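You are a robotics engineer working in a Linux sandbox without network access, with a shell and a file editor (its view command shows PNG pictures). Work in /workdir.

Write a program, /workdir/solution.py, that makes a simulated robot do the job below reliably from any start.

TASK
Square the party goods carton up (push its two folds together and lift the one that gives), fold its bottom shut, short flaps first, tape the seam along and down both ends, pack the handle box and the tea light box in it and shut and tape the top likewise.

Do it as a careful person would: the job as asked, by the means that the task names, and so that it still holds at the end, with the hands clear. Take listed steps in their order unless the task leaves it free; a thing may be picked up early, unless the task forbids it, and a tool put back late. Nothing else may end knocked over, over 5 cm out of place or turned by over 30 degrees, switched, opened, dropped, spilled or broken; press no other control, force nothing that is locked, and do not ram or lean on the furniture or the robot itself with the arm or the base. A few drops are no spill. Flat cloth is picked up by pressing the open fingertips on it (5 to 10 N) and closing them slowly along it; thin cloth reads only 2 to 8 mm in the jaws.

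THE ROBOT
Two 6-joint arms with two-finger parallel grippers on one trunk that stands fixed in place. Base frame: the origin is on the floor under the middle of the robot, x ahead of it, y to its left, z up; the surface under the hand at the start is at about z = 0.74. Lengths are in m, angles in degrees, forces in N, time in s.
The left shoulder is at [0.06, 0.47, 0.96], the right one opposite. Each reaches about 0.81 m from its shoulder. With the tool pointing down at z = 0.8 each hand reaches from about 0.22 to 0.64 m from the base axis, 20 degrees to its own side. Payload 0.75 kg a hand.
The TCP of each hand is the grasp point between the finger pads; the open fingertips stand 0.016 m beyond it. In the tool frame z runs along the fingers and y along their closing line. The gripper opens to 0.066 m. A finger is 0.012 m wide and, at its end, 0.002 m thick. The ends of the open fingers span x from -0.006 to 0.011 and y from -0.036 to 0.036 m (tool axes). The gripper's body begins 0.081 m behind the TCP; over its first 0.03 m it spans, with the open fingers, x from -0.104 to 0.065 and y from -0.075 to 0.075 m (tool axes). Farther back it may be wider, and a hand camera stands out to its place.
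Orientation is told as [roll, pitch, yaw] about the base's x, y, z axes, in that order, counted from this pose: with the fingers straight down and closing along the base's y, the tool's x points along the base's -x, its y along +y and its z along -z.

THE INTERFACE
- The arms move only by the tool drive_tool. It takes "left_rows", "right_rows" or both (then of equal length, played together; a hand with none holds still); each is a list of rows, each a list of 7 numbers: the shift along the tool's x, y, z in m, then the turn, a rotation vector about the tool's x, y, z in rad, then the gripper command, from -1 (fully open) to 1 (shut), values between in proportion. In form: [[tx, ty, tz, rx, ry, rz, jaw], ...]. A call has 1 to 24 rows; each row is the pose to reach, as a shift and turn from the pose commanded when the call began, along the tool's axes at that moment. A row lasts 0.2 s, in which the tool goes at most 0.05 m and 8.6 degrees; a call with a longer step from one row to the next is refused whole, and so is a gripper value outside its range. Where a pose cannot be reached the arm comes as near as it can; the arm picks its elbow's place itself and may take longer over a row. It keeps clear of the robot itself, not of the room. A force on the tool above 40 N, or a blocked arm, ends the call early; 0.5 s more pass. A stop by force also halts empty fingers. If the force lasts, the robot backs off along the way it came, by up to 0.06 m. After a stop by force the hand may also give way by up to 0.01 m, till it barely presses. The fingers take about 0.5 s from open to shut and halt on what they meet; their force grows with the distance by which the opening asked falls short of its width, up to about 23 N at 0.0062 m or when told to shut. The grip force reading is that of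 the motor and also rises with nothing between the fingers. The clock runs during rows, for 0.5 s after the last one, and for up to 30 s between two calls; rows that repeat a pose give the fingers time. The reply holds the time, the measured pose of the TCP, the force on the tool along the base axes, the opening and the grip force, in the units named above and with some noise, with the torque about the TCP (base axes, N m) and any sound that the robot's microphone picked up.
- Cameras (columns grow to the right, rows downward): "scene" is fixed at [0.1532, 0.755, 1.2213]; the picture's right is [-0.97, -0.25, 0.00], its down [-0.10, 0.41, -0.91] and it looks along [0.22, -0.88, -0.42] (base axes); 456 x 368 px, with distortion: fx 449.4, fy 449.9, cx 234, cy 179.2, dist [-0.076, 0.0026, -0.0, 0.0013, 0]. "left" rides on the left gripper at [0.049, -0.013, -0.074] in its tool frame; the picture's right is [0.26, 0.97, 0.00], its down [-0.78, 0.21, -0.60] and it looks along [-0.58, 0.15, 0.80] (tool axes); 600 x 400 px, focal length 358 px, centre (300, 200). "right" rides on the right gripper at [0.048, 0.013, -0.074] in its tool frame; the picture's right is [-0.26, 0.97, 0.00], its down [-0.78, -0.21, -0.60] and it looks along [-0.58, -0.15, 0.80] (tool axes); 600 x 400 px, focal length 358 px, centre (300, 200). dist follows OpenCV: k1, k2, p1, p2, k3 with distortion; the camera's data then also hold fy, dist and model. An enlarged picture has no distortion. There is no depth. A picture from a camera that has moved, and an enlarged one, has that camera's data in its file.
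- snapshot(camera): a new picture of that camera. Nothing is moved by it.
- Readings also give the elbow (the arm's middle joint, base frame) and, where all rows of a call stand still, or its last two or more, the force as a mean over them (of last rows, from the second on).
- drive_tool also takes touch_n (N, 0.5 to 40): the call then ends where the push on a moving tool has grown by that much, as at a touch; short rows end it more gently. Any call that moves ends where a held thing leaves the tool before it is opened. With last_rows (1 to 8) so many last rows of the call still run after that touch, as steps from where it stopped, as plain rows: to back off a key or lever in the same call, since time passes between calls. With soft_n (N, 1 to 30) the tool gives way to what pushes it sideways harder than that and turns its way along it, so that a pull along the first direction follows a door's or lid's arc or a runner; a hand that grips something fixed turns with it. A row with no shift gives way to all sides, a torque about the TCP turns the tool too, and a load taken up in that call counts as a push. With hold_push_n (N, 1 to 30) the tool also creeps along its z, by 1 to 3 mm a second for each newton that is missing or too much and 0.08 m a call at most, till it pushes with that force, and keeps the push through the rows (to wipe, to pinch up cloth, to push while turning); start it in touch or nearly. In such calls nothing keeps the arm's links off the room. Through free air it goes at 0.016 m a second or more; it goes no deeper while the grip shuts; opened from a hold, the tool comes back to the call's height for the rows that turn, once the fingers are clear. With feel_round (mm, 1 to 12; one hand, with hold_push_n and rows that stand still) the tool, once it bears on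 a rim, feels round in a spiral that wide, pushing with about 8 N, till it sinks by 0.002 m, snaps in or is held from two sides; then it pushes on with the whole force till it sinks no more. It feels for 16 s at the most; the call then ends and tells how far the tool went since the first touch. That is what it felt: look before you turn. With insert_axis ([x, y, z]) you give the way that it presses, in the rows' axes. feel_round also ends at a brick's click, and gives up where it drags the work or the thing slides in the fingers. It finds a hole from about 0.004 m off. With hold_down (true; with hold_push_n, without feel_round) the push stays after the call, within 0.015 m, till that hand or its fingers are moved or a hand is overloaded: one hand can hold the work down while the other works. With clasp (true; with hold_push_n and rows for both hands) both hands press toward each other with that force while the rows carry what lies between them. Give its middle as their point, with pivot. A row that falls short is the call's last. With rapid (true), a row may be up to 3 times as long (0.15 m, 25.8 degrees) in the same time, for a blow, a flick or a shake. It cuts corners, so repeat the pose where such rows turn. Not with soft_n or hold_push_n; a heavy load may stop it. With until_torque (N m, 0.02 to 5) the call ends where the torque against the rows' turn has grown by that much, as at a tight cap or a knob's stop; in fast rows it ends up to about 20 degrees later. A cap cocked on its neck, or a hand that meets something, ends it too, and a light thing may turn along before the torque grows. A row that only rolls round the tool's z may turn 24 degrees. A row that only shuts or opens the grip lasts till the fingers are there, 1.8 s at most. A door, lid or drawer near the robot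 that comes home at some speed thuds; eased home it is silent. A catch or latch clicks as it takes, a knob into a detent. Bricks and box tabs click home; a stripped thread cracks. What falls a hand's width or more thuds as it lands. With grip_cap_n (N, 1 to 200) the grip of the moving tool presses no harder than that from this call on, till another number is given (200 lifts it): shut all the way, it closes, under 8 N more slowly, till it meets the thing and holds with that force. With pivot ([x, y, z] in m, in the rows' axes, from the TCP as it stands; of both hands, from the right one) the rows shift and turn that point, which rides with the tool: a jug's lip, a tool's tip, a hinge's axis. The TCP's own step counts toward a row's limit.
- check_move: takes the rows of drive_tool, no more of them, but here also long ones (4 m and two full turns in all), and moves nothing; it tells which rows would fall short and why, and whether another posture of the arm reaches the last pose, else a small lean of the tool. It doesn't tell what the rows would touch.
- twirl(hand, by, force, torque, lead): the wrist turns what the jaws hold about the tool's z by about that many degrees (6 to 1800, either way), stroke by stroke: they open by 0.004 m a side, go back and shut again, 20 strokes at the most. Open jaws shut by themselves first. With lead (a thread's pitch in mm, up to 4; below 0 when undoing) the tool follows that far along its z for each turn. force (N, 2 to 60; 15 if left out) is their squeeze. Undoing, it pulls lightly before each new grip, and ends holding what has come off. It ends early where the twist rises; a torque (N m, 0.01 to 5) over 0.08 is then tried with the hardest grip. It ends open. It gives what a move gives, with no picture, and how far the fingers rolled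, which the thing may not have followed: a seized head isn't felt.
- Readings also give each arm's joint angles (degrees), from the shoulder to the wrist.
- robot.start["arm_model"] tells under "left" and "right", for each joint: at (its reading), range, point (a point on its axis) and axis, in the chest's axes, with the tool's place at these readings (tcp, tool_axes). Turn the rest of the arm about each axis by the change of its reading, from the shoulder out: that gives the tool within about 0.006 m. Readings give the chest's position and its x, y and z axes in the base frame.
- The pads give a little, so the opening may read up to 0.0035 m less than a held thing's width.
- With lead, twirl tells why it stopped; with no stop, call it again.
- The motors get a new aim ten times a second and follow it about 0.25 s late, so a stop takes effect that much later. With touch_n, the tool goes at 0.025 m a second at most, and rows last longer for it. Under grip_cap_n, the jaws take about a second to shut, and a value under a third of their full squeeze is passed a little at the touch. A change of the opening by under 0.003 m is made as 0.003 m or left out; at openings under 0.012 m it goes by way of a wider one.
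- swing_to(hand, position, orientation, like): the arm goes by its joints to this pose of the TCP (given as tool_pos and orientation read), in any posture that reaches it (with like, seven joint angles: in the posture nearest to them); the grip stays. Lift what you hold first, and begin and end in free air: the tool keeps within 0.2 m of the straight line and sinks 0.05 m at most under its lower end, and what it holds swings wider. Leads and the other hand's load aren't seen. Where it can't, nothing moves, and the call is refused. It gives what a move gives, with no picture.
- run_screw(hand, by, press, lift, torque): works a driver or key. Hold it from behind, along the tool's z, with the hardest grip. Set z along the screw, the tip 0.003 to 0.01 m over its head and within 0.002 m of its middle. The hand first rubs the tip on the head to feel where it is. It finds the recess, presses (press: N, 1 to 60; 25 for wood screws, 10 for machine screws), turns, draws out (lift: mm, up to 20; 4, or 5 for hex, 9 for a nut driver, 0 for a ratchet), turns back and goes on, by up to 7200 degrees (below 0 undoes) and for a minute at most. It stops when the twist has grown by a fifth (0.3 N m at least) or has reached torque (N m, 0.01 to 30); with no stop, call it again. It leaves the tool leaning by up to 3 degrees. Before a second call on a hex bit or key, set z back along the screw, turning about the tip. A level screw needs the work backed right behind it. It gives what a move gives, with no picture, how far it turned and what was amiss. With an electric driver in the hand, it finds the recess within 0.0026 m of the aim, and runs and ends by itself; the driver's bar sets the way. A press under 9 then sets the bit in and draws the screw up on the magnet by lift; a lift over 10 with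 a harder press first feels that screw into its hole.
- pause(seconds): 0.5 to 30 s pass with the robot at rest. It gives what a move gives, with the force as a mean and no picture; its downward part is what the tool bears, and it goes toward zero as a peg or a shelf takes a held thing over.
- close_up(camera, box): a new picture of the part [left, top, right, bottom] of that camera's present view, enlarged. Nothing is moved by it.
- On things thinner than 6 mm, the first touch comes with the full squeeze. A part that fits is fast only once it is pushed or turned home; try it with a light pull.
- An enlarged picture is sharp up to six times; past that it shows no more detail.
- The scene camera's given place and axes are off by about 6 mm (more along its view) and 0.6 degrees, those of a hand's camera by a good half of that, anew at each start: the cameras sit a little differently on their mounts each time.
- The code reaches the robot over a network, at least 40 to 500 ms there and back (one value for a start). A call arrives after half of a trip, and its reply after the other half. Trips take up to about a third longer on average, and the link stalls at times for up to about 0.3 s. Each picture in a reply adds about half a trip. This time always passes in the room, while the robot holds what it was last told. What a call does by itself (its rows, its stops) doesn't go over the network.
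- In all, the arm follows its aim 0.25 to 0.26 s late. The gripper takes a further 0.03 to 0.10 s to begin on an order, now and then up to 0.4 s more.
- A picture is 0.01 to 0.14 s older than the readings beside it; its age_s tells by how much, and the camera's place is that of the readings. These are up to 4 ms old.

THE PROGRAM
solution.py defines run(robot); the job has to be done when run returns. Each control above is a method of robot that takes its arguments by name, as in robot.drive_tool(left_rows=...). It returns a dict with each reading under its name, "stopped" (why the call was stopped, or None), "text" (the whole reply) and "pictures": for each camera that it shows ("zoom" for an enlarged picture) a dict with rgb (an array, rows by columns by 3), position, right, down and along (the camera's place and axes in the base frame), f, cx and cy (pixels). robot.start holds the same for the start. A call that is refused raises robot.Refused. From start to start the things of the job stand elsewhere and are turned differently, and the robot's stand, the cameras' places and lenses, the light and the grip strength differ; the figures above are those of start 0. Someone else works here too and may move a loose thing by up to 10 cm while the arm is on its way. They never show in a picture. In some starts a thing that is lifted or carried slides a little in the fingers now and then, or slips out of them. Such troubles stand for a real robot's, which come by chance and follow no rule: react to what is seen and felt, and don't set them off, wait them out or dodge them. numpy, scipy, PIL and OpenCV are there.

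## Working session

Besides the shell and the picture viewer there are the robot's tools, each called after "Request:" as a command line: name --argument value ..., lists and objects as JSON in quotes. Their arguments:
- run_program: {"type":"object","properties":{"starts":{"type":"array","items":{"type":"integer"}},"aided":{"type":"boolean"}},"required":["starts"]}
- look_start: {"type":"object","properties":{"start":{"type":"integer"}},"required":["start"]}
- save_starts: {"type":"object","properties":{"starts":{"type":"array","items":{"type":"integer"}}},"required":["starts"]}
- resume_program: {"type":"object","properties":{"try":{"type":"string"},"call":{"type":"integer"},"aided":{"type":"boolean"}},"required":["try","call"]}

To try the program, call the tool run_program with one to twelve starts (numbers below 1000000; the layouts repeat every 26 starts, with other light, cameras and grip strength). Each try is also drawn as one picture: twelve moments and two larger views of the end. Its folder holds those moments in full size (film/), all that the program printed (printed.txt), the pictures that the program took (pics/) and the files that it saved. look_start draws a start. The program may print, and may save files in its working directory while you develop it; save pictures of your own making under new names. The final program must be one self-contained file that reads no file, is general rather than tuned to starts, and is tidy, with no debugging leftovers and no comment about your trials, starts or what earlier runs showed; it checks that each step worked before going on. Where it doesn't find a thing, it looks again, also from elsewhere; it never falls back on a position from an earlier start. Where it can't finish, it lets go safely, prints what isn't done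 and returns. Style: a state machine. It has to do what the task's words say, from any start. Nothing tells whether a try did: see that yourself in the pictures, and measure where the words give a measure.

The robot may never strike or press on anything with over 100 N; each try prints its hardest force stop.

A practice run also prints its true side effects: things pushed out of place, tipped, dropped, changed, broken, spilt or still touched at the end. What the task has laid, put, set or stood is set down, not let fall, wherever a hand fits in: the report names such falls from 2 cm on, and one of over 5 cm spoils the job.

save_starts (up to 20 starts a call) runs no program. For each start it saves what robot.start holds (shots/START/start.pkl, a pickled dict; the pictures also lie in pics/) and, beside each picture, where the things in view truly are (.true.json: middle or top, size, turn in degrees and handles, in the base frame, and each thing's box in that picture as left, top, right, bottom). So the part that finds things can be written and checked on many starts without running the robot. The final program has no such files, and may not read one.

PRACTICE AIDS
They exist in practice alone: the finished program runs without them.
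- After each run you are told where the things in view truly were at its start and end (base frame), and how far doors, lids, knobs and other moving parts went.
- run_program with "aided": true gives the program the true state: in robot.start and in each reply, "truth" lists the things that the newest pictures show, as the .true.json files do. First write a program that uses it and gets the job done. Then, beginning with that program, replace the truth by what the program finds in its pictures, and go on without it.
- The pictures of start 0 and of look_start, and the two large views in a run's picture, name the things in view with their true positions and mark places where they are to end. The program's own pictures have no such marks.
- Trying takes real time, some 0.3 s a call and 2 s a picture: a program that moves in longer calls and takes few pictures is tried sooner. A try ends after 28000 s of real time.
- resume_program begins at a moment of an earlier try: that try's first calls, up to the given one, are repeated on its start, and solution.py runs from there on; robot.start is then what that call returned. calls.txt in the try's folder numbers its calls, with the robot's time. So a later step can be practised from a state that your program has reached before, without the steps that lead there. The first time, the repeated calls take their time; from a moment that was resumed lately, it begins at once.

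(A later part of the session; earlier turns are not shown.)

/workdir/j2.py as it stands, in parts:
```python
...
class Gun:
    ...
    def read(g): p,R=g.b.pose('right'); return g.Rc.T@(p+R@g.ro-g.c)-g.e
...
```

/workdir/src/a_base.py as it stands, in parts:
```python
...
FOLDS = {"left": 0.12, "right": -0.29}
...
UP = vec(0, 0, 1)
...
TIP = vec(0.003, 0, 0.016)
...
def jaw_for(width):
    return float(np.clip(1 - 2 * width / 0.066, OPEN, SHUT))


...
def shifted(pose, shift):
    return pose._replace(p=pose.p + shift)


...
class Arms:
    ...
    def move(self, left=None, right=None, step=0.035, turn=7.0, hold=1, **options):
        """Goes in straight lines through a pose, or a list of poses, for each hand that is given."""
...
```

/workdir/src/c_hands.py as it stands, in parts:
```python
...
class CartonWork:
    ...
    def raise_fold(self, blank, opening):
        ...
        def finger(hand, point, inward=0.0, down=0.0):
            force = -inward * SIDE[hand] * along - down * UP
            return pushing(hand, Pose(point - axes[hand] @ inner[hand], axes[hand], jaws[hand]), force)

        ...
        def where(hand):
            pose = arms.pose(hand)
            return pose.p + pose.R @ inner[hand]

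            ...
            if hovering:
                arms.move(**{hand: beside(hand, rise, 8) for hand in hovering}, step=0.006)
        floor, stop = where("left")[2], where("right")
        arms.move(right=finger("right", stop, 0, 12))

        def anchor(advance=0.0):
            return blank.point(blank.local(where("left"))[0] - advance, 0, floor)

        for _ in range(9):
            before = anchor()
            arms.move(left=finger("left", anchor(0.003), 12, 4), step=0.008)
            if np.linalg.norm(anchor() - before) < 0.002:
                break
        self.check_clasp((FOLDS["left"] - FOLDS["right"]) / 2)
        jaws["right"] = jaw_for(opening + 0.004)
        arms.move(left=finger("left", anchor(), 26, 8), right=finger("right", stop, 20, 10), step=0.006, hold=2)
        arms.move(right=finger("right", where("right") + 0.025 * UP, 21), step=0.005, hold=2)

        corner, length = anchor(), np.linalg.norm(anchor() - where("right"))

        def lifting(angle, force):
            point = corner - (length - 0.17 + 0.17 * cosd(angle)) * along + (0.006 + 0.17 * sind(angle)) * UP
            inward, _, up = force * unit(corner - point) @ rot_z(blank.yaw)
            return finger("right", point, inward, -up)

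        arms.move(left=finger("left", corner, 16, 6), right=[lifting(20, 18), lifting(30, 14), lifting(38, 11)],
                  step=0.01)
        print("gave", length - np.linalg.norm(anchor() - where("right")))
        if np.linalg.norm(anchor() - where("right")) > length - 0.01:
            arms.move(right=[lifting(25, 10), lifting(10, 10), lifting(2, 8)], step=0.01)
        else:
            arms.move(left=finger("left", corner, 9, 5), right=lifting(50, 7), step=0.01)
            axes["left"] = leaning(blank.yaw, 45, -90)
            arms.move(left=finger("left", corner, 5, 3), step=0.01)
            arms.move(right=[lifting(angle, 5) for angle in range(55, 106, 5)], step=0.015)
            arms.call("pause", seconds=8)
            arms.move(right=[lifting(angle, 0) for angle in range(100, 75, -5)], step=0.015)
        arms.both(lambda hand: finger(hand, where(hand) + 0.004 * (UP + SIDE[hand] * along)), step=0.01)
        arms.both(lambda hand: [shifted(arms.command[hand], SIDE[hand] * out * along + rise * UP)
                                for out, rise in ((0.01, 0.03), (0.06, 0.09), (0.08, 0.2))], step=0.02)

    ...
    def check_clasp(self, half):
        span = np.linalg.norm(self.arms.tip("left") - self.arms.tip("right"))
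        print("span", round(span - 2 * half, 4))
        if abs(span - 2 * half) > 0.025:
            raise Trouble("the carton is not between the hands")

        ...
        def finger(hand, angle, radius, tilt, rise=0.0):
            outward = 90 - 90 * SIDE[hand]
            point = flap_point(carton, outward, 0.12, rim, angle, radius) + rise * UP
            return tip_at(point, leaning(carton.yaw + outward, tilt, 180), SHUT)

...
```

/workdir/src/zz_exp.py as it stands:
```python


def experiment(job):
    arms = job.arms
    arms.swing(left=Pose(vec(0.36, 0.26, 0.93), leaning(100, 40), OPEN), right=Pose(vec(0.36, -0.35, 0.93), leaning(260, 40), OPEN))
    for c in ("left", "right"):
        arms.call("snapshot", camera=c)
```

```bash
cd /workdir && cat src/d_boxes.py src/e_gun.py
```

```text
# ---------------------------------------------------------------------------- handling the boxes

Grasp = namedtuple("Grasp", "flip pitch roll offset")
PACKING_PITCH = 18
ANY_GRASP = sorted((Grasp(*choice) for choice in itertools.product(
    (0, 180), (0, 10, 20, 30, 40, -10, -20, -30, -40), (0, 10, -10, 20, -20), (0, 0.02, -0.02, 0.04, -0.04))),
    key=lambda grasp: abs(grasp.pitch - 10) + 3 * abs(grasp.roll) + 700 * abs(grasp.offset))
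PACKING_GRASPS = [Grasp(flip, PACKING_PITCH, 0, 0) for flip in (0, 180)]


def grasp_pose(name, place, grasp, rise=0.0, jaw=OPEN):
    axes = rot_z(place.yaw + grasp.flip) @ rot_x(grasp.roll) @ rot_y(-grasp.pitch) @ TOOL_DOWN
    point = place.point(grasp.offset, 0, TABLE + BOX_SIZES[name][2] - 0.01)
    return Pose(point + rise * rot_z(place.yaw + grasp.flip) @ rot_x(grasp.roll) @ UP, axes, jaw)


def clear_of_robot(pose):
    """Whether the gripper's body stays off the plate that the robot stands on."""
    body = pose.p + np.array(list(itertools.product((-0.104, 0.065), (-0.075, 0.075), (-0.081, -0.111)))) @ pose.R.T
    return not np.any((body[:, 0] < 0.18) & (body[:, 2] < 0.84))


def can_grasp(name, place, grasp):
    poses = [grasp_pose(name, place, grasp, rise) for rise in (0.1, 0)]
    return within_reach("left", *poses) and clear_of_robot(poses[-1])


def gap_between(outline, other):
    """The clear distance between two rectangles, below zero where they overlap."""
    gaps = []
    for one, two in ((outline, other), (other, outline)):
        for corner, neighbour in zip(one, np.roll(one, 1, axis=0)):
            gaps.append(((two - corner) @ unit(corner - neighbour)).min())
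    return max(gaps)


class BoxWork:
    """The moves that the left hand makes with the boxes."""

    def __init__(self, arms, eyes):
        self.arms, self.eyes = arms, eyes

    def pick(self, name, place, grasp):
        """Takes a box, looking again on the way down; returns the height that the hand read at the grip."""
        arms = self.arms
        arms.swing(left=grasp_pose(name, place, grasp, 0.12))
        for rise in (0.12, 0.04):
            for _ in range(3):
                arms.move(left=grasp_pose(name, place, grasp, rise))
                trim = arms.settle(left=grasp_pose(name, place, grasp, rise))["left"]
                before, place = place, self.eyes.box_below(name, place)
                if not can_grasp(name, place, grasp):
                    raise Trouble(f"the {name} has moved out of reach")
                if before.distance(place) < 0.015:
                    break
        for rise in (0.03, 0):
            arms.move(left=shifted(grasp_pose(name, place, grasp, rise), trim), step=0.012)
            if rise:
                trim = arms.settle(left=grasp_pose(name, place, grasp, rise))["left"]
        if arms.pose("left").p[2] > grasp_pose(name, place, grasp).p[2] + 0.012:
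            raise Trouble(f"a finger has landed on the {name}")
        arms.grip("left", SHUT, hold=5, grip_cap_n=14)
        height = arms.pose("left").p[2]
        arms.move(left=shifted(grasp_pose(name, place, grasp, 0.1, SHUT), trim), step=0.02)
        self.check_grip(name)
        return height

    def check_grip(self, name):
        if abs(self.arms.width("left") - BOX_SIZES[name][1] + 0.002) > 0.006:
            raise Dropped(f"the {name} is not in the hand")

    def put(self, name, place, grasp, height):
        """Sets the held box down on the table."""
        arms = self.arms
        arms.swing(left=grasp_pose(name, place, grasp, 0.1, SHUT), step=0.025, turn=6)
        arms.move(left=grasp_pose(name, place, grasp, 0.025, SHUT), step=0.02)
        self.check_grip(name)
        arms.move(left=shifted(arms.command["left"], (height - 0.005 - arms.pose("left").p[2]) * UP), step=0.008)
        arms.grip("left", OPEN)
        arms.move(left=grasp_pose(name, place, grasp, 0.12), step=0.025)

    def pack(self, name, carton, lean, height):
        """Lowers the held box into the carton, leaning the hand so that the box goes to one side."""
        arms = self.arms
        floor = height + 2 * BOARD + BOX_SIZES[name][1] / 2 * abs(sind(lean))

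        def at(z, lean, jaw=SHUT):
            axes = rot_z(carton.yaw + 180) @ rot_x(lean) @ rot_y(-PACKING_PITCH) @ TOOL_DOWN
            point = carton.point(0.018) + 0.09 * axes[:, 2]
            return Pose(vec(point[0], point[1], z), axes, jaw)

        over = at(RIM_UPRIGHT + FLAP + 0.06, 12)
        arms.swing(left=shifted(over, 0.29 * heading(carton.yaw)), step=0.025, turn=6)
        arms.move(left=over, step=0.025)
        trim = arms.settle(left=over)["left"]
        self.check_grip(name)
        arms.move(left=[shifted(at(floor + 0.16, 12), trim), shifted(at(floor + 0.11, lean), trim)], step=0.02)
        trim = arms.settle(left=at(floor + 0.11, lean))["left"]
        arms.move(left=shifted(at(floor + 0.03, lean), trim), step=0.015)
        arms.move(left=shifted(arms.command["left"], (floor - 0.008 - arms.pose("left").p[2]) * UP), step=0.008)
        print("pack", name, arms.pose("left").p[2] - floor, carton.local(arms.pose("left").p))
        arms.grip("left", OPEN)
        arms.move(left=shifted(at(floor + 0.11, lean, OPEN), trim), step=0.015, hold=0)
        arms.move(left=[at(floor + 0.16, 12, OPEN), over._replace(jaw=OPEN)], step=0.025)


# ---------------------------------------------------------------------------- handling the tape gun

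GUN_GRIP = vec(-0.118, -0.0265, 0.029)
GUN_NOSE = 0.235
ROLLER_RADIUS = 0.012
ROLLER_IN_HAND = vec(0.10, 0.036, 0.21)


class GunWork:
    """The moves that the right hand makes with the tape gun."""

    def __init__(self, arms, eyes):
        self.arms, self.eyes = arms, eyes
        self.roller, self.trim, self.depth = ROLLER_IN_HAND, 0 * UP, 0.0

    @staticmethod
    def on_arc(gun, angle, rise=0.0, jaw=SHUT):
        """The hand at the handle while the gun is tipped up by angle about its nose."""
        along = GUN_NOSE * (1 - cosd(angle)) - GUN_GRIP[2] * sind(angle)
        z = GUN_NOSE * sind(angle) + GUN_GRIP[2] * cosd(angle)
        return Pose(gun.point(GUN_GRIP[0] + along, GUN_GRIP[1], TABLE + z + rise),
                    leaning(gun.yaw + 180, angle / 3, 180), jaw)

    def take(self, gun):
        """Grips the handle lightly, lets the gun swing down as it is lifted, then grips it hard."""
        arms = self.arms
        arms.swing(right=self.on_arc(gun, 0, 0.16, OPEN))
        for _ in range(3):
            arms.move(right=self.on_arc(gun, 0, 0.09, OPEN))
            trim = arms.settle(right=self.on_arc(gun, 0, 0.09, OPEN))["right"]
            before, gun = gun, self.eyes.gun_below(gun)
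            if before.distance(gun) < 0.015:
                break
        arms.move(right=[shifted(self.on_arc(gun, 0, rise, OPEN), trim) for rise in (0.05, -0.005)], step=0.015)
        arms.grip("right", SHUT, hold=6, grip_cap_n=13)
        self.check_grip()
        arms.move(right=[shifted(self.on_arc(gun, angle, 0.006), trim) for angle in range(5, 61, 5)],
                  step=0.015, hold=0)
        arms.grip("right", SHUT, grip_cap_n=200)
        arms.move(right=shifted(self.on_arc(gun, 60, 0.07), vec(-0.03, 0, 0)), step=0.02, turn=4)
        self.check_grip()
        return gun

    def check_grip(self):
        if not 0.018 < self.arms.width("right") < 0.03:
            raise Dropped("the tape gun is not in the hand")

    def put_back(self, gun):
        """Stands the gun on its nose and lowers the handle to the table."""
        arms = self.arms
        arms.move(right=shifted(self.on_arc(gun, 88, 0.05), vec(-0.03, 0, 0)), step=0.025, turn=5)
        arms.move(right=[self.on_arc(gun, 88, 0.015)] + [self.on_arc(gun, angle, 0.008) for angle in (80, 70, 60, 50)],
                  step=0.012, hold=0)
        arms.move(right=[self.on_arc(gun, angle, 0.004) for angle in range(45, 0, -5)] + [self.on_arc(gun, 0, -0.004)],
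                  step=0.015, hold=2, grip_cap_n=13)
        arms.grip("right", OPEN, grip_cap_n=200)
        arms.move(right=self.on_arc(gun, 0, 0.14, OPEN), step=0.025)

    def rolling(self, carton, along, z, lean):
        """The hand's pose that has the gun hanging in the seam's plane with its roller at (along, z).

        The lean is that of the line from the roller up to the grip, toward the near end.
        """
        skew = math.degrees(math.atan2(self.roller[0], self.roller[2]))
        offset = math.degrees(math.asin(unit(self.roller)[1]))
        for more in range(16):
            axes = leaning(carton.yaw, lean + offset + more, -90) @ rot_y(-skew)
            pose = Pose(carton.point(along, 0, z) - axes @ self.roller + self.trim, axes, SHUT)
            if stretch("right", pose) < 0.596:
                break
        return pose

    def line_up(self, carton, top):
        """Brings the roller over the far end of the seam and measures where it is in the hand."""
        arms = self.arms
        self.roller, self.trim = ROLLER_IN_HAND, 0 * UP
        arms.move(right=CARRY, step=0.025, turn=5)
        arms.swing(right=SKEWED, step=0.025, turn=6)
        arms.grip("right", SHUT)
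        arms.move(right=self.rolling(carton, -0.15, top + 0.06, 27), step=0.025, turn=5)
        for _ in range(4):
            hover = self.rolling(carton, -0.165, top + 0.025, 21)
            arms.move(right=hover, step=0.015, hold=2)
            self.check_grip()
            hand = arms.pose("right")
            seen = self.eyes.roller(carton, top, hand.p + hand.R @ self.roller)
            before, self.roller, self.trim = self.roller, (seen - hand.p) @ hand.R, (hover.p - hand.p) / 2
            print("roller", self.roller.round(3), self.trim.round(3))
            if np.linalg.norm(self.roller - before) < 0.012:
                return
        raise Trouble("the tape gun does not keep its place in the hand")

    def go(self, carton, along, z, lean):
        """Takes the roller to a place and returns the torque that pries the gun up, about the wrist."""
        self.arms.move(right=self.rolling(carton, along, z, lean), step=0.01)
        self.eyes.report(self, carton, (along, z, lean))
        return self.arms.torque("right") @ heading(carton.yaw + 90)

    def press_along(self, carton, stages, inward, load_of, depth=0.0):
        """Rolls through the stages, going deeper along inward till the torque shows a firm press.

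        The wrist has play, so the roller only presses once the hand aims well into the carton.
        """
        for along, z, lean in stages:
            for _ in range(5):
                load = load_of(self.go(carton, along + depth * inward[0], z + depth * inward[1], lean))
                depth = min(depth + np.clip(0.012 * (0.9 - load), -0.008, 0.008), 0.035)
                if load > 0.45:
                    break
        return depth

    @staticmethod
    def on_top(top, along, lean):
        return along, top + ROLLER_RADIUS - 0.02 - 0.0008 * (lean - 19), lean

    def tape_far_end(self, carton, top):
        """Rolls up the far wall, over its edge and along the first part of the seam.

        Down the wall the gun has to hang plumb, or its side plate keeps the roller off.
        """
        wall = -HALF_LENGTH - ROLLER_RADIUS
        self.go(carton, wall - 0.03, top - 0.02, 11)
        self.go(carton, wall - 0.02, top - 0.048, 3)
        climb = [(wall + 0.038, top + z, lean) for z, lean in ((-0.048, -5), (-0.028, -2), (-0.005, 5))]
        depth = self.press_along(carton, climb, (1, 0), float)
        self.go(carton, wall + 0.034 + depth, top + 0.012, 12)
        self.go(carton, wall + 0.05 + depth, top + 0.002, 16)
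        self.depth = self.press_along(carton, [self.on_top(top, -0.06, 18), self.on_top(top, -0.035, 19)],
                                      (0, -1), float)

    def tape_middle(self, carton, top):
        stages = [self.on_top(top, along, 19 + 38 * (along + 0.035) / 0.175) for along in np.linspace(-0.01, 0.14, 7)]
        self.depth = self.press_along(carton, stages, (0, -1), float, self.depth)

    def tape_near_end(self, carton, top):
        """Rolls on till the gun drops off the near edge, then down the near wall, and breaks the tape."""
        wall = HALF_LENGTH + ROLLER_RADIUS
        for along in np.arange(0.148, 0.21, 0.008):
            if self.go(carton, *self.on_top(top - self.depth, along, 57)) < -0.1:
                break
        else:
            raise Trouble("the roller does not come to the carton's near edge")
        hanging = self.go(carton, along - 0.005, top - 0.003, 57)
        descent = [(along - 0.05, top + z, 57) for z in (-0.003, -0.025, -0.048)]
        self.press_along(carton, descent, (-1, 0), lambda torque: 1.2 * (hanging - torque))
        self.go(carton, along, top - 0.045, 57)
        self.go(carton, wall + 0.055, top + 0.07, 46)
        self.arms.move(right=self.rolling(carton, 0.05, top + 0.1, 36), step=0.025, turn=5)

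    def carry_back(self):
        self.arms.move(right=SKEWED, step=0.025, turn=5)
        self.arms.swing(right=CARRY, step=0.025, turn=6)


CARRY = Pose(vec(0.31, -0.50, 1.14), leaning(180, 10, 180), SHUT)
SKEWED = Pose(vec(0.33, -0.36, 1.21), leaning(167, 20, -90) @ rot_y(-26), SHUT)
```

```bash
cd /workdir && cat src/f_job.py src/z_dev.py build.py
```

```text
# ---------------------------------------------------------------------------- the job

WORK = {"bottom": Place(0.395, -0.045, 90), "top": Place(0.365, -0.045, 90)}
TAPING = {"bottom": Place(0.365, -0.125, 167), "top": Place(0.39, -0.11, 167)}
RIM = {"bottom": RIM_INVERTED, "top": RIM_UPRIGHT}
GUN_AREA, BLANK_AREA, BOX_AREA = vec(0.47, -0.61, TABLE), vec(0.40, -0.22, TABLE), vec(0.45, 0.14, TABLE)
OPENINGS = (0.020, 0.0165, 0.0235)


class Job:
    """The state machine. Each state returns the name of the next one, or None at the end."""

    def __init__(self, robot):
        self.arms = Arms(robot)
        self.eyes = Eyes(self.arms)
        self.work = CartonWork(self.arms)
        self.box_work = BoxWork(self.arms, self.eyes)
        self.gun_work = GunWork(self.arms, self.eyes)
        self.end = "bottom"
        self.carton = self.gun = self.gun_home = self.blank_goal = None
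        self.boxes = {}
        self.to_pack = list(BOX_SIZES)
        self.lifts = 0

    def watch(self, target):
        self.arms.swing(**{hand: viewpoint(hand, target) for hand in HANDS})

    def see_standing(self):
        self.watch(self.carton.point(z=RIM[self.end] - 0.06))
        self.carton = self.eyes.standing(self.carton, self.end)
        return self.carton

    def survey(self):
        self.arms.swing(left=viewpoint("left", BOX_AREA), right=viewpoint("right", GUN_AREA, 125))
        self.gun = self.gun_home = self.eyes.gun()
        self.blank_goal = Place(0.39, max(-0.09, self.gun.y + 0.053 + 0.45), 90)
        return "make_room"

    def make_room(self):
        """Moves each box that lies in the way, or where it cannot be taken for packing, to the left."""
        self.watch(BOX_AREA)
        self.boxes = self.eyes.boxes(self.to_pack)
        outlines = {name: place.corners(*BOX_SIZES[name][:2]) for name, place in self.boxes.items()}
        row = self.blank_goal.y + 0.305
        for name in sorted(self.boxes, key=lambda name: self.boxes[name].x):
            if outlines[name][:, 1].min() < row - 0.045 or not self.packing_grasp(name, self.boxes[name]):
                self.park(name, row, [outline for other, outline in outlines.items() if other != name])
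                return "make_room"
        return "place_blank"

    @staticmethod
    def packing_grasp(name, place):
        return next((grasp for grasp in PACKING_GRASPS if can_grasp(name, place, grasp)), None)

    def park(self, name, row, others):
        place = self.boxes[name]
        slots = [Place(x, row + shift, 0) for shift in (0, 0.04, 0.08) for x in (0.365, 0.55, 0.34, 0.58, 0.61, 0.46)]
        slots = [slot for slot in slots if self.packing_grasp(name, slot)
                 and all(gap_between(slot.corners(*BOX_SIZES[name][:2]), other) > 0.03 for other in others)]
        for grasp in (grasp for grasp in ANY_GRASP if can_grasp(name, place, grasp)):
            for slot, turn in itertools.product(slots, (0, 180)):
                slot, level = slot._replace(yaw=turn), grasp._replace(roll=0)
                if can_grasp(name, slot, level):
                    print("park", name, place, grasp, slot)
                    self.box_work.put(name, slot, level, self.box_work.pick(name, place, grasp))
                    return
        raise Trouble(f"the {name} cannot be moved out of the way")

    def place_blank(self):
        """Slides the flat carton to where both hands reach its folds."""
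        self.watch(self.carton.point(BLANK_MIDDLE, z=TABLE) if self.carton else BLANK_AREA)
        self.carton, goal = self.eyes.blank(self.carton), self.blank_goal
        if self.carton.distance(goal) < 0.02 and abs(self.carton.yaw - goal.yaw) < 7:
            return "square_up"
        if self.work.drag(self.carton, goal, {"left": 0.07, "right": -0.2}):
            self.carton = goal
            return "place_blank"
        nearer = Place(min(self.carton.x, goal.x), goal.y, self.carton.yaw)
        if self.work.drag(self.carton, nearer, {"right": BLANK_MIDDLE}):
            self.carton = nearer
            return "place_blank"
        raise Trouble("the flat carton is out of reach")

    def square_up(self):
        self.lifts += 1
        self.work.raise_fold(self.carton, OPENINGS[(self.lifts - 1) % len(OPENINGS)])
        return "stand_up"

    def stand_up(self):
        self.watch(self.carton.point(-0.03, z=TABLE + 0.08))
        self.carton, opening = self.eyes.lying(self.carton)
        if opening < 45:
            return "place_blank"
        self.work.roll(self.carton, WORK["bottom"], STAND_UP)
        self.carton = WORK["bottom"]
        return "fold_short_flaps"

    def fold_short_flaps(self):
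        self.work.crease_short_flaps(self.see_standing(), RIM[self.end])
        return "turn_for_taping"

    def steer_to(self, goal):
        """Takes the carton to goal; tells whether it was there already."""
        carton = self.see_standing()
        if carton.distance(goal) < 0.015 and abs(carton.yaw - goal.yaw) < 6:
            return True
        self.work.steer(carton, goal, RIM[self.end])
        self.carton = goal
        return False

    def turn_for_taping(self):
        return "fold_long_flaps" if self.steer_to(TAPING[self.end]) else "turn_for_taping"

    def fold_long_flaps(self):
        self.work.shut_long_flaps(self.carton, RIM[self.end])
        return "take_gun"

    def take_gun(self):
        self.gun = self.gun_work.take(self.gun)
        return "tape"

    def tape(self):
        gun, carton, top = self.gun_work, self.carton, RIM[self.end] + BOARD
        gun.line_up(carton, top)
        gun.tape_far_end(carton, top)
        self.work.lift_left()
        self.work.steady(carton, top)
        gun.tape_middle(carton, top)
        gun.tape_near_end(carton, top)
        self.work.lift_left()
        return "return_gun"

    def return_gun(self):
        self.gun_work.carry_back()
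        self.gun_work.put_back(self.gun_home)
        self.gun = self.gun_home
        return "turn_over" if self.end == "bottom" else "finish"

    def turn_over(self):
        self.work.roll(self.see_standing(), TAPING["bottom"], TURN_OVER)
        self.carton, self.end = TAPING["bottom"], "top"
        return "turn_back"

    def turn_back(self):
        return "pack" if self.steer_to(WORK["top"]) else "turn_back"

    def pack(self):
        name = self.to_pack[0]
        carton = self.see_standing()
        place = self.boxes[name]
        height = self.box_work.pick(name, place, self.packing_grasp(name, place))
        self.box_work.pack(name, carton, 20 if len(self.to_pack) == 2 else -15, height)
        self.to_pack.remove(name)
        return "pack" if self.to_pack else "fold_short_flaps"

    def finish(self):
        self.see_standing()
        return None


# ---------------------------------------------------------------------------- DEV ONLY
import pickle, os, traceback
np.set_printoptions(precision=4, suppress=True, linewidth=170)
LOOKS = []


class TrueEyes:
    def __init__(self, arms):
        self.arms = arms
        self.truth = {}

    def look(self, kind, cameras, **info):
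        pictures, fresh = {}, {}
        for camera in cameras:
            reply = self.arms.call("snapshot", camera=camera)
            pictures[camera] = reply["pictures"][camera]
            for thing in reply.get("truth") or []:
                fresh[thing["name"].replace("party goods ", "")] = thing
        self.truth.update(fresh)
        self.fresh = list(fresh)
        LOOKS.append(dict(kind=kind, call=self.arms.count, pictures=pictures, truth=dict(self.truth), fresh=list(fresh),
                          hands={h: tuple(self.arms.pose(h, self.arms.width(h))) for h in HANDS},
                          info={k: tuple(v) if isinstance(v, Place) else v for k, v in info.items()}))
        if os.environ.get("DRY") is None:
            pickle.dump(LOOKS[-1], open("look_%03d_%s.pkl" % (self.arms.count, kind), "wb"))
        return self.truth

    def flaps(self):
        t = self.truth
        c = t.get("carton", {})
        print("    C", c.get("centre"), c.get("yaw"), c.get("tilt"), " ".join("".join(w[0] for w in k.split()[1:]) + "=%.0f" % v["now"] for k, v in sorted(t.items()) if "now" in v and "carton" in k))

    def gun_place(self):
        g = self.truth["blue tape gun"]
        return Place(*Place(*g["handles"][0][:2], g["yaw"]).point(0.13, 0.0265)[:2], g["yaw"])

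    def gun(self):
        self.look("gun", ("left", "right", "scene"))
        return self.gun_place()

    def gun_below(self, prior):
        self.look("gun_below", ("right", "scene"), prior=prior)
        return self.gun_place()

    def boxes(self, names):
        t = self.look("boxes", ("left", "right", "scene"))
        return {n: Place(*t[n]["centre"][:2], t[n]["yaw"]) for n in names}

    def box_below(self, name, prior):
        t = self.look("box_below", ("left", "scene"), name=name, prior=prior)[name]
        return Place(*t["centre"][:2], prior.yaw + wrap(t["yaw"] - prior.yaw, 180))

    def blank(self, prior):
        t = self.look("blank", ("left", "right", "scene"))["carton"]
        self.flaps()
        return Place(*t["centre"][:2], t["yaw"] + 180)

    def middle(self, near):
        t = self.truth
        front, normal = vec(*t["carton"]["centre"]), heading(t["carton"]["yaw"] + 90)
        if t["carton"].get("tilt", 0) < 45:
            c = (front + vec(*t["carton back wall"]["centre"])) / 2
        else:
            rest = np.mean([t[k]["centre"] for k in self.fresh if k.startswith("carton ") and "centre" in t[k]], axis=0)
            side = np.sign((rest - front) @ normal)
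            c = front + side * 0.0868 * normal
            if "carton back wall" in self.fresh:
                c = (front + vec(*t["carton back wall"]["centre"])) / 2
        return Place(c[0], c[1], near + wrap(t["carton"]["yaw"] - near, 180))

    def lying(self, prior):
        t = self.look("lying", ("left", "right", "scene"), prior=prior)
        self.flaps()
        if t["carton left wall"]["now"] < 45:
            return prior, t["carton left wall"]["now"]
        return self.middle(90), t["carton left wall"]["now"]

    def tipped(self, prior):
        self.look("tipped", ("left", "right", "scene"), prior=prior)
        self.flaps()
        return self.middle(90)

    def standing(self, prior, end):
        self.look("standing", ("left", "right", "scene"), prior=prior, end=end)
        self.flaps()
        return self.middle(prior.yaw)

    def true_roller(self):
        g = self.truth["blue tape gun"]
        hand = self.arms.pose("right")
        h = vec(*g["handles"][0])
        d = unit(vec(*g["centre"]) - h)
        y = -unit(hand.R[:, 1] - d * (hand.R[:, 1] @ d))
        a = math.degrees(math.atan2(0.017, 0.0935))
        return h + 0.235 * (d * cosd(a) - y * sind(a)) - 0.0335 * (y * cosd(a) + d * sind(a))

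    def roller(self, carton, top, guess):
        self.look("roller", ("left", "right", "scene"), carton=carton, top=top, guess=guess)
        self.flaps()
        return self.true_roller()

    def report(self, gun, carton, stage):
        arms = self.arms
        heard, torque = arms.listen(), arms.torque("right") @ rot_z(carton.yaw)
        if not DEV.get("roller"):
            hand = arms.pose("right")
            return print("[%d]" % arms.count, (round(stage[0] * 1e3), round(stage[1] * 1e3), round(stage[2])), "read", np.round(carton.local(hand.p + hand.R @ gun.roller) * 1e3).astype(int),
                         "T%.2f" % torque[1], "w%.1f" % (arms.width("right") * 1e3), heard.replace("heard:", ""), file=open("tape.txt", "a"))
        for thing in arms.call("snapshot", camera="right").get("truth") or []:
            self.truth[thing["name"].replace("party goods ", "")] = thing
        hand = arms.pose("right")
        mm = lambda p: np.round(carton.local(p) * 1e3).astype(int)
        print("[%d]" % arms.count, (round(stage[0] * 1e3), round(stage[1] * 1e3), round(stage[2])), "true", mm(self.true_roller()), "read", mm(hand.p + hand.R @ gun.roller),
              "T%.2f" % torque[1], "w%.1f" % (arms.width("right") * 1e3), heard.replace("heard:", ""), "C", mm(self.middle(carton.yaw).point())[:2])


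_call = Arms.call
Arms.count = 0
def _counted(self, tool, **arguments):
    self.count += 1
    return _call(self, tool, **arguments)
Arms.call = _counted
def spy(arms, camera=None):
    if not (camera or DEV.get("spy")): return ""
    t = {x["name"].replace("party goods ", ""): x for x in arms.call("snapshot", camera=camera or DEV["spy"]).get("truth") or []}
    if "carton" not in t or "carton back wall" not in t: return str([(k, v["now"]) for k, v in t.items() if "wall" in k])
    c = (vec(*t["carton"]["centre"]) + vec(*t["carton back wall"]["centre"])) / 2
    return "C %s %s %s lw %s" % (np.round(c * 1e3).astype(int), t["carton"]["yaw"], t["carton"].get("tilt"), t.get("carton left wall", {}).get("now"))
_drive = Arms.drive
def _traced(self, rows, options):
    try:
        _drive(self, rows, options)
    finally:
        if os.environ.get("DRY") is None:
            where = [f for f in traceback.extract_stack() if f.filename.endswith("solution.py") and f.name not in ("run", "drive", "move", "_traced", "both", "swing", "settle", "grip")][-1]
            f = lambda v, k=1: "(" + " ".join("%.0f" % (x * k) for x in v) + ")"
            with open("trace.txt", "a") as out:
                print("[%d] %s:%d" % (self.count, where.name, where.lineno), *["%s %s d%s F%s w%.0f" % (h[0], f(self.tip(h), 1e3), f(self.tip(h) - rows[h][-1].p - rows[h][-1].R @ TIP, 1e3), f(self.readings[h + "_wrist_force"]), self.width(h) * 1e3) for h in rows], self.readings["stopped"] or "", spy(self), file=out)
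Arms.drive = _traced
if "Eyes" not in globals() or DEV.get("truth"):
    Eyes = TrueEyes


def plain(v):
    if isinstance(v, (Place, Pose, Grasp)): return ("@", type(v).__name__, tuple(v))
    if isinstance(v, dict): return {k: plain(x) for k, x in v.items()}
    return v


def unplain(v):
    if isinstance(v, tuple) and v and isinstance(v[0], str) and v[0] == "@": return globals()[v[1]](*v[2])
    if isinstance(v, dict): return {k: unplain(x) for k, x in v.items()}
    return v


def data(o):
    return {k: plain(v) for k, v in vars(o).items() if k not in ("robot", "readings", "arms", "eyes", "work", "box_work", "gun_work")}


def run(robot):
    job = Job(robot)
    parts = dict(job=job, arms=job.arms, eyes=job.eyes, gun=job.gun_work)
    state = "survey"
    if DEV.get("resume"):
        import glob
        saved = pickle.load(open(glob.glob("/workdir/runs/%s*/at_%03d_*.pkl" % DEV["resume"])[0], "rb"))
        state = saved["state"]
        for k, o in parts.items(): vars(o).update(unplain(saved[k]))
        job.arms.call("pause", seconds=0.5)
    if DEV.get("exp"):
        return experiment(job)
    count, seen = 0, []
    while state and count < DEV.get("states", 60):
        count += 1
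        seen.append(state)
        if seen[-6:] == [state] * 6: break
        print("== [%d] %s t=%.0f" % (job.arms.count, state, job.arms.readings["time_s"]))
        if os.environ.get("DRY") is None:
            pickle.dump(dict(state=state, **{k: data(o) for k, o in parts.items()}), open("at_%03d_%s.pkl" % (job.arms.count, state), "wb"))
        if state == DEV.get("until") and count > 1: break
        try:
            state = getattr(job, state)()
        except Trouble as trouble:
            print("TROUBLE", trouble, [(f.name, f.lineno) for f in traceback.extract_tb(trouble.__traceback__)][1:-1])
            for h in HANDS: print(h, job.arms.pose(h).p, job.arms.readings[h + "_joint angles"], job.arms.readings[h + "_wrist_force"])
            break
"""python3 build.py [final] [k=v ...]"""
import sys,glob
args=sys.argv[1:]
parts=sorted(glob.glob('/workdir/src/[a-y]_*.py'))
s=''.join(open(p).read() for p in parts)
if 'final' not in args:
    dev={a.split('=')[0]:eval(a.split('=',1)[1]) for a in args}
    s+='\n\nDEV = %r\n'%dev+open('/workdir/src/z_dev.py').read()
    if dev.get('exp'): s+=open('/workdir/src/zz_exp.py').read()
open('/workdir/solution.py','w').write(s)
```

```bash
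cd /workdir && ls runs | tail -12; cat runs/071*/printed.txt; cat runs/071*/trace.txt; echo; cat runs/070*/printed.txt; cat runs/070*/trace.txt
```

```text
068_start14
068_start17
068_start21
068_start3
069_start0
069_start13
069_start14
069_start17
069_start21
069_start3
070_start13
071_start0
== [70] square_up t=103
span -0.0833
TROUBLE the carton is not between the hands [('square_up', 930), ('raise_fold', 421)]
left [ 0.3659 -0.0762  0.761 ] [56.1, 54.5, 0.0, 65.9, 25.5, 35.9, 41.3] [-4.2, 10.2, 5.6]
right [ 0.3999 -0.4171  0.763 ] [-7.5, 28.7, 0.0, 120.6, 42.6, 45.7, -44.5] [-1.0, -4.9, 13.1]
[71] raise_fold:404 l (362 39 878) d(-2 -2 8) F(1 -1 4) w0 r (397 -411 876) d(2 1 1) F(1 -2 3) w20  C [ 378 -181  747] -86.0 0 lw 2.0
[73] raise_fold:405 l (365 37 766) d(1 -5 6) F(-0 -0 2) w0 r (400 -407 770) d(5 5 5) F(1 -0 4) w20  C [ 378 -181  747] -86.0 0 lw 2.0
[75] raise_fold:409 l (360 42 738) d(1 -5 7) F(-0 1 7) w0 r (396 -407 749) d(5 5 7) F(-2 -1 13) w20  C [ 378 -181  747] -86.0 0 lw 2.0
[77] raise_fold:409 l (360 41 738) d(1 -5 10) F(-5 8 14) w0  C [ 378 -181  747] -86.0 0 lw 2.0
[79] raise_fold:411 r (397 -407 749) d(6 0 6) F(-2 -3 10) w20  C [ 378 -181  747] -86.0 0 lw 2.0
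[81] raise_fold:418 l (348 23 742) d(-1 -1 2) F(-5 4 3) w0  C [ 379 -182  747] -86.0 0 lw 2.0
[83] raise_fold:418 l (351 8 744) d(2 1 3) F(-6 8 3) w0  C [ 380 -196  747] -86.0 0 lw 2.0
[85] raise_fold:418 l (358 -4 745) d(8 5 5) F(-2 8 5) w0  C [ 384 -197  747] -87.0 0 lw 2.0
[87] raise_fold:418 l (357 -18 746) d(7 2 5) F(-4 8 5) w0  C [ 384 -197  747] -87.0 0 lw 2.0
[89] raise_fold:418 l (358 -33 746) d(8 2 5) F(-5 8 4) w0  C [ 384 -197  747] -87.0 0 lw 2.0
[91] raise_fold:418 l (359 -47 746) d(9 2 6) F(-4 8 4) w0  C [ 384 -197  747] -87.0 0 lw 2.0
[93] raise_fold:418 l (361 -59 747) d(10 4 6) F(-4 9 6) w0  C [ 384 -197  747] -87.0 0 lw 2.0
[95] raise_fold:418 l (363 -72 747) d(12 4 7) F(-3 10 6) w0  C [ 384 -198  747] -87.0 0 lw 2.0
[97] raise_fold:418 l (363 -84 747) d(12 4 7) F(-4 10 6) w0  C [ 384 -197  747] -87.0 0 lw 2.0

== [73] square_up t=102
span 0.0105
gave 0.018770194819909214
[74] raise_fold:404 l (391 152 874) d(-0 -1 4) F(0 0 2) w0 r (392 -299 879) d(1 3 4) F(1 0 3) w20  C [390 -70 747] -90.0 0 lw 2.0
[76] raise_fold:405 l (392 150 766) d(1 -3 6) F(1 -1 3) w0 r (394 -298 770) d(3 4 5) F(0 -0 3) w20  C [390 -70 747] -90.0 0 lw 2.0
[78] raise_fold:409 l (389 153 746) d(3 -3 12) F(-5 7 18) w0 r (389 -299 750) d(2 4 8) F(-6 -4 18) w20  C [390 -70 747] -90.0 0 lw 2.0
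[80] raise_fold:411 r (389 -299 750) d(6 2 7) F(1 -3 12) w19  C [390 -70 747] -90.0 0 lw 2.0
[82] raise_fold:418 l (374 133 748) d(-3 0 1) F(-3 4 2) w0  C [390 -74 747] -89.0 0 lw 2.0
[84] raise_fold:418 l (381 122 749) d(4 8 2) F(-7 11 6) w0  C [393 -85 747] -90.0 0 lw 2.0
[86] raise_fold:418 l (387 119 748) d(11 18 1) F(-10 20 12) w0  C [396 -88 747] -91.0 0 lw 2.0
[88] raise_fold:418 l (388 119 748) d(13 20 1) F(-9 19 10) w0  C [397 -88 747] -91.0 0 lw 2.0
[90] raise_fold:423 l (389 119 748) d(31 37 -1) F(-7 28 14) w0 r (389 -302 749) d(16 -28 3) F(-3 -21 15) w18  C [397 -88 747] -91.0 0 lw 2.0
[92] raise_fold:424 r (390 -302 770) d(12 -29 -8) F(2 -18 -5) w21  C [398 -88 758] -91.0 0 lw 9.3
[94] raise_fold:433 l (388 119 746) d(18 23 -0) F(-4 17 7) w0 r (389 -269 848) d(7 -17 -4) F(0 -10 0) w23  C [398 -71 797] -91.0 0 lw 38.9
[96] raise_fold:439 l (389 119 746) d(10 12 2) F(-2 11 9) w0 r (390 -245 873) d(5 -12 -4) F(0 -5 -1) w23  C [399 -59 810] -91.0 0 lw 51.3
[98] raise_fold:441 l (396 119 749) d(12 7 5) F(2 6 4) w0  C [399 -58 810] -91.0 0 lw 51.7
[100] raise_fold:442 r (408 -87 895) d(24 -30 -2) F(-7 -21 3) w21  C [410  -6 842] -89.0 5 lw 135.0
[102] raise_fold:443 r (392 -145 913) d(1 2 -4) F(7 4 -1) w24  C [404 -34 828] -92.0 0 lw 94.1
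[104] raise_fold:444 l (395 124 749) d(-3 -2 -4) F(0 -1 -4) w0 r (392 -146 913) d(-0 3 -4) F(6 5 -2) w24  C [404 -36 828] -92.0 0 lw 93.7
[106] raise_fold:445 l (395 205 945) d(-3 -1 -8) F(1 -1 -6) w0 r (393 -230 1109) d(1 -0 -8) F(1 1 -4) w24  C [402 -62 826] -92.0 0 lw 75.7
```

```bash
cd /workdir && python3 - <<'E'
p='src/c_hands.py'
s=open(p).read()
old=s[s.index("        for _ in range(9):\n            before = anchor()"):s.index("        jaws[\"right\"] = jaw_for(opening + 0.004)")]
new='''        sink = 0.004
        for _ in range(8):
            before, sliding = anchor(), finger("left", anchor(0.002), 12, 6)
            arms.move(left=shifted(sliding, (floor - sink - (sliding.p + sliding.R @ TIP)[2]) * UP), step=0.008)
            sink += where("left")[2] - floor - 0.002
            if np.linalg.norm(anchor() - before) < 0.002:
                break
        self.check_clasp((FOLDS["left"] - FOLDS["right"]) / 2)
'''
s=s.replace(old,new).replace('finger("left", anchor(), 26, 8)','finger("left", anchor(), 26, 12)').replace('finger("left", corner, 16, 6)','finger("left", corner, 16, 10)').replace('finger("left", corner, 9, 5)','finger("left", corner, 9, 8)').replace('finger("left", corner, 5, 3)','finger("left", corner, 5, 6)')
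open(p,'w').write(s)
E
python3 build.py "resume=('069_start0',69)" "spy='scene'" states=3
```

```text
(no output)
```

Request:
resume_program --try "069_start0" --call 69 --aided true

```text
start 0: the program ran to its end; ended at 127 s after 25 calls; force stops 1, the hardest at 40 N; side effects: parcel is still touched; parcel back is still touched; parcel left is still touched; picture: runs/072_start0/film.png
truly, at the start (base frame, m): party goods carton middle [0.271, -0.126, 0.742], turned -64.0 degrees; handle box middle [0.27, 0.193, 0.759], turned -99.0 degrees; party goods carton inside top [0.222, -0.15, 0.828], turned -64.0 degrees; tea light box middle [0.443, 0.113, 0.758], turned -46.0 degrees; party goods carton left wall middle [0.255, -0.094, 0.749], turned to 2.0 degrees (shut 90.0, open 0.0); party goods carton back wall middle [0.345, -0.279, 0.752], turned to 178.0 degrees (shut 90.0, open 0.0); party goods carton front top flap middle [0.364, -0.08, 0.742], turned to 0.0 degrees (shut 90.0, open 0.0); party goods carton left top flap middle [0.345, -0.051, 0.749], turned to 0.0 degrees (shut 90.0, open 0.0); party goods carton back top flap middle [0.438, -0.233, 0.752], turned to 0.0 degrees (shut 90.0, open 0.0); party goods carton left bottom flap middle [0.165, -0.138, 0.749], turned to 0.0 degrees (shut 90.0, open 0.0); party goods carton back bottom flap middle [0.252, -0.324, 0.752], turned to 0.0 degrees (shut 90.0, open 0.0)
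truly, at the end (base frame, m): party goods carton middle [0.38, -0.117, 0.742], turned -86.0 degrees; handle box middle [0.549, 0.211, 0.759], turned 1.0 degrees; party goods carton inside top [0.326, -0.12, 0.829], turned -86.0 degrees; tea light box middle [0.366, 0.212, 0.758], turned 2.0 degrees; party goods carton left wall middle [0.378, -0.082, 0.749], turned to 2.4 degrees (shut 90.0, open 0.0); party goods carton right wall middle [0.394, -0.322, 0.746], turned to 2.4 degrees (shut 90.0, open 0.0); party goods carton left bottom flap middle [0.278, -0.088, 0.749], turned to 0.0 degrees (shut 90.0, open 0.0); party goods carton back wall middle [0.391, -0.286, 0.754], turned to 177.6 degrees (shut 90.0, open 0.0); party goods carton left top flap middle [0.478, -0.075, 0.749], turned to 0.0 degrees (shut 90.0, open 0.0); party goods carton right top flap middle [0.493, -0.315, 0.746], turned to 0.1 degrees (shut 90.0, open 0.0); party goods carton front bottom flap middle [0.277, -0.124, 0.742], turned to 0.0 degrees (shut 90.0, open 0.0); party goods carton front top flap middle [0.484, -0.11, 0.742], turned to 0.1 degrees (shut 90.0, open 0.0); party goods carton back bottom flap middle [0.288, -0.293, 0.754], turned to 0.0 degrees (shut 90.0, open 0.0); party goods carton back top flap middle [0.495, -0.28, 0.754], turned to 0.0 degrees (shut 90.0, open 0.0); blue tape gun middle [0.374, -0.638, 0.769], turned 13.0 degrees; carton leaflet middle [0.694, -0.292, 0.873], turned -97.0 degrees
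truly, parts that move: party goods carton left wall turns from 90 (shut) to 0 (open) degrees: 2 at the start, 2 to 2.4 on the way, 2.4 at the end; party goods carton back wall turns from 90 (shut) to 0 (open) degrees: 178 at the start, 177.6 to 178 on the way, 177.6 at the end; party goods carton front top flap turns from 90 (shut) to 0 (open) degrees: 0 at the start, 0 to 0.1 on the way, 0.1 at the end; party goods carton left top flap turns from 90 (shut) to 0 (open) degrees: 0 at the start, 0 to 0 on the way, 0 at the end; party goods carton back top flap turns from 90 (shut) to 0 (open) degrees: 0 at the start, 0 to 0 on the way, 0 at the end; party goods carton left bottom flap turns from 90 (shut) to 0 (open) degrees: 0 at the start, 0 to 0 on the way, 0 at the end; party goods carton back bottom flap turns from 90 (shut) to 0 (open) degrees: 0 at the start, 0 to 0 on the way, 0 at the end; party goods carton right wall turns from 90 (shut) to 0 (open) degrees: 2 at the start, 2 to 2.4 on the way, 2.4 at the end
== [70] square_up t=103
span 0.0077
TROUBLE stopped in row 4 (left hand): the force on the tool passed its limit at 40 N (the readings are from after the stop) [('square_up', 932), ('raise_fold', 426), ('move', 275), ('_traced', 1141)]
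left [0.363  0.0111 0.754 ] [50.6, 44.1, 0.0, 88.8, 36.7, 28.7, 23.3] [-2.8, 3.3, 3.0]
right [ 0.4011 -0.4215  0.7638] [-8.1, 28.5, 0.0, 120.6, 42.3, 45.7, -43.9] [-1.6, -0.3, 3.5]
```

```bash
cd /workdir && cat runs/072*/trace.txt
```

```text
[71] raise_fold:404 l (361 39 877) d(-2 -3 7) F(0 -0 4) w0 r (397 -411 876) d(2 1 2) F(1 -2 3) w20  C [ 378 -181  747] -86.0 0 lw 2.0
[73] raise_fold:405 l (364 38 764) d(1 -4 4) F(-2 1 2) w0 r (399 -407 770) d(4 5 5) F(2 -0 4) w20  C [ 378 -181  747] -86.0 0 lw 2.0
[75] raise_fold:409 l (361 42 738) d(2 -4 7) F(0 1 7) w0 r (396 -407 749) d(5 5 7) F(0 -2 12) w20  C [ 378 -181  747] -86.0 0 lw 2.0
[77] raise_fold:409 l (361 42 738) d(2 -5 10) F(-2 6 13) w0  C [ 378 -181  747] -86.0 0 lw 2.0
[79] raise_fold:411 r (396 -407 749) d(6 0 6) F(-2 -4 10) w20  C [ 378 -181  747] -86.0 0 lw 2.0
[81] raise_fold:419 l (359 33 738) d(11 6 4) F(-3 10 8) w0  C [ 378 -181  747] -86.0 0 lw 2.0
[83] raise_fold:419 l (349 19 740) d(1 0 3) F(-6 7 3) w0  C [ 379 -186  747] -85.0 0 lw 2.0
[85] raise_fold:419 l (353 9 740) d(4 4 3) F(-7 11 5) w0  C [ 381 -196  747] -85.0 0 lw 2.0
[87] raise_fold:419 l (358 5 740) d(9 11 3) F(-10 20 12) w0  C [ 384 -199  747] -86.0 0 lw 2.0
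[89] raise_fold:419 l (360 4 740) d(11 13 2) F(-10 22 13) w0  C [ 385 -201  747] -86.0 0 lw 2.0
[91] raise_fold:425 l (361 3 740) d(32 27 1) F(-9 32 17) w0 r (397 -413 749) d(14 -34 5) F(-5 -22 16) w18  C [ 385 -201  747] -86.0 0 lw 2.0
[93] raise_fold:426 r (398 -414 750) d(9 -32 -23) F(-2 -0 4) w23 stopped in row 4 (left hand): the force on the tool passed its limit at 40 N (the readings are from after the stop); the commanded pose is now the measured one C [ 386 -201  748] -86.0 0 lw 2.4
```

```bash
cd /workdir && sed -i 's/finger("left", anchor(), 26, 12)/finger("left", anchor(), 17, 10)/; s/finger("left", corner, 16, 10)/finger("left", corner, 13, 9)/' src/c_hands.py && python3 build.py "resume=('069_start0',69)" "spy='scene'" states=3
```

```text
(no output)
```

Request:
resume_program --try "069_start0" --call 69 --aided true

```text
start 0: the program ran to its end; ended at 179 s after 62 calls; force stops 0; side effects: none; picture: runs/073_start0/film.png
truly, at the start (base frame, m): party goods carton middle [0.271, -0.126, 0.742], turned -64.0 degrees; handle box middle [0.27, 0.193, 0.759], turned -99.0 degrees; party goods carton inside top [0.222, -0.15, 0.828], turned -64.0 degrees; tea light box middle [0.443, 0.113, 0.758], turned -46.0 degrees; party goods carton left wall middle [0.255, -0.094, 0.749], turned to 2.0 degrees (shut 90.0, open 0.0); party goods carton back wall middle [0.345, -0.279, 0.752], turned to 178.0 degrees (shut 90.0, open 0.0); party goods carton front top flap middle [0.364, -0.08, 0.742], turned to 0.0 degrees (shut 90.0, open 0.0); party goods carton left top flap middle [0.345, -0.051, 0.749], turned to 0.0 degrees (shut 90.0, open 0.0); party goods carton back top flap middle [0.438, -0.233, 0.752], turned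 to 0.0 degrees (shut 90.0, open 0.0); party goods carton left bottom flap middle [0.165, -0.138, 0.749], turned to 0.0 degrees (shut 90.0, open 0.0); party goods carton back bottom flap middle [0.252, -0.324, 0.752], turned to 0.0 degrees (shut 90.0, open 0.0)
truly, at the end (base frame, m): party goods carton middle [0.392, 0.006, 0.742], turned -91.0 degrees; handle box middle [0.549, 0.211, 0.759], turned 1.0 degrees; party goods carton inside top [0.338, 0.007, 0.828], turned -91.0 degrees; tea light box middle [0.366, 0.212, 0.758], turned 2.0 degrees; party goods carton left wall middle [0.393, 0.043, 0.762], turned to 11.1 degrees (shut 90.0, open 0.0); party goods carton left bottom flap middle [0.293, 0.045, 0.762], turned to -0.0 degrees (shut 90.0, open 0.0); party goods carton front bottom flap middle [0.288, 0.008, 0.742], turned to 0.3 degrees (shut 90.0, open 0.0); party goods carton right wall middle [0.387, -0.198, 0.758], turned to 11.1 degrees (shut 90.0, open 0.0); party goods carton back wall middle [0.388, -0.161, 0.778], turned to 168.9 degrees (shut 90.0, open 0.0); party goods carton right bottom flap middle [0.287, -0.196, 0.758], turned to 0.1 degrees (shut 90.0, open 0.0); party goods carton back bottom flap middle [0.284, -0.159, 0.778], turned to 0.1 degrees (shut 90.0, open 0.0); party goods carton left top flap middle [0.493, 0.04, 0.762], turned to 0.0 degrees (shut 90.0, open 0.0); party goods carton front top flap middle [0.496, 0.003, 0.742], turned to 0.1 degrees (shut 90.0, open 0.0); party goods carton back top flap middle [0.492, -0.164, 0.778], turned to 0.1 degrees (shut 90.0, open 0.0); carton leaflet middle [0.694, -0.292, 0.873], turned -97.0 degrees; blue tape gun middle [0.374, -0.638, 0.769], turned 13.0 degrees
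truly, parts that move: party goods carton left wall turns from 90 (shut) to 0 (open) degrees: 2 at the start, 2 to 126.4 on the way, 11.1 at the end; party goods carton back wall turns from 90 (shut) to 0 (open) degrees: 178 at the start, 53.6 to 178 on the way, 168.9 at the end; party goods carton front top flap turns from 90 (shut) to 0 (open) degrees: 0 at the start, 0 to 0.2 on the way, 0.1 at the end; party goods carton left top flap turns from 90 (shut) to 0 (open) degrees: 0 at the start, 0 to 0 on the way, 0 at the end; party goods carton back top flap turns from 90 (shut) to 0 (open) degrees: 0 at the start, 0 to 0.1 on the way, 0.1 at the end; party goods carton left bottom flap turns from 90 (shut) to 0 (open) degrees: 0 at the start, 0 to 0 on the way, -0 at the end; party goods carton back bottom flap turns from 90 (shut) to 0 (open) degrees: 0 at the start, 0 to 0.1 on the way, 0.1 at the end; party goods carton right wall turns from 90 (shut) to 0 (open) degrees: 2 at the start, 2 to 126.4 on the way, 11.1 at the end
== [70] square_up t=103
span 0.0071
gave 0.013986057860580603
== [109] stand_up t=155
    C [0.384, -0.209, 0.742] -84.0 0 bbf=0 btf=0 bw=110 fbf=0 ftf=0 lbf=0 ltf=0 lw=2 rbf=-0 rtf=0 rw=70
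== [114] place_blank t=160
    C [0.384, -0.209, 0.742] -84.0 0 bbf=0 btf=0 bw=110 fbf=0 ftf=0 lbf=0 ltf=0 lw=70 rbf=-0 rtf=0 rw=70
```

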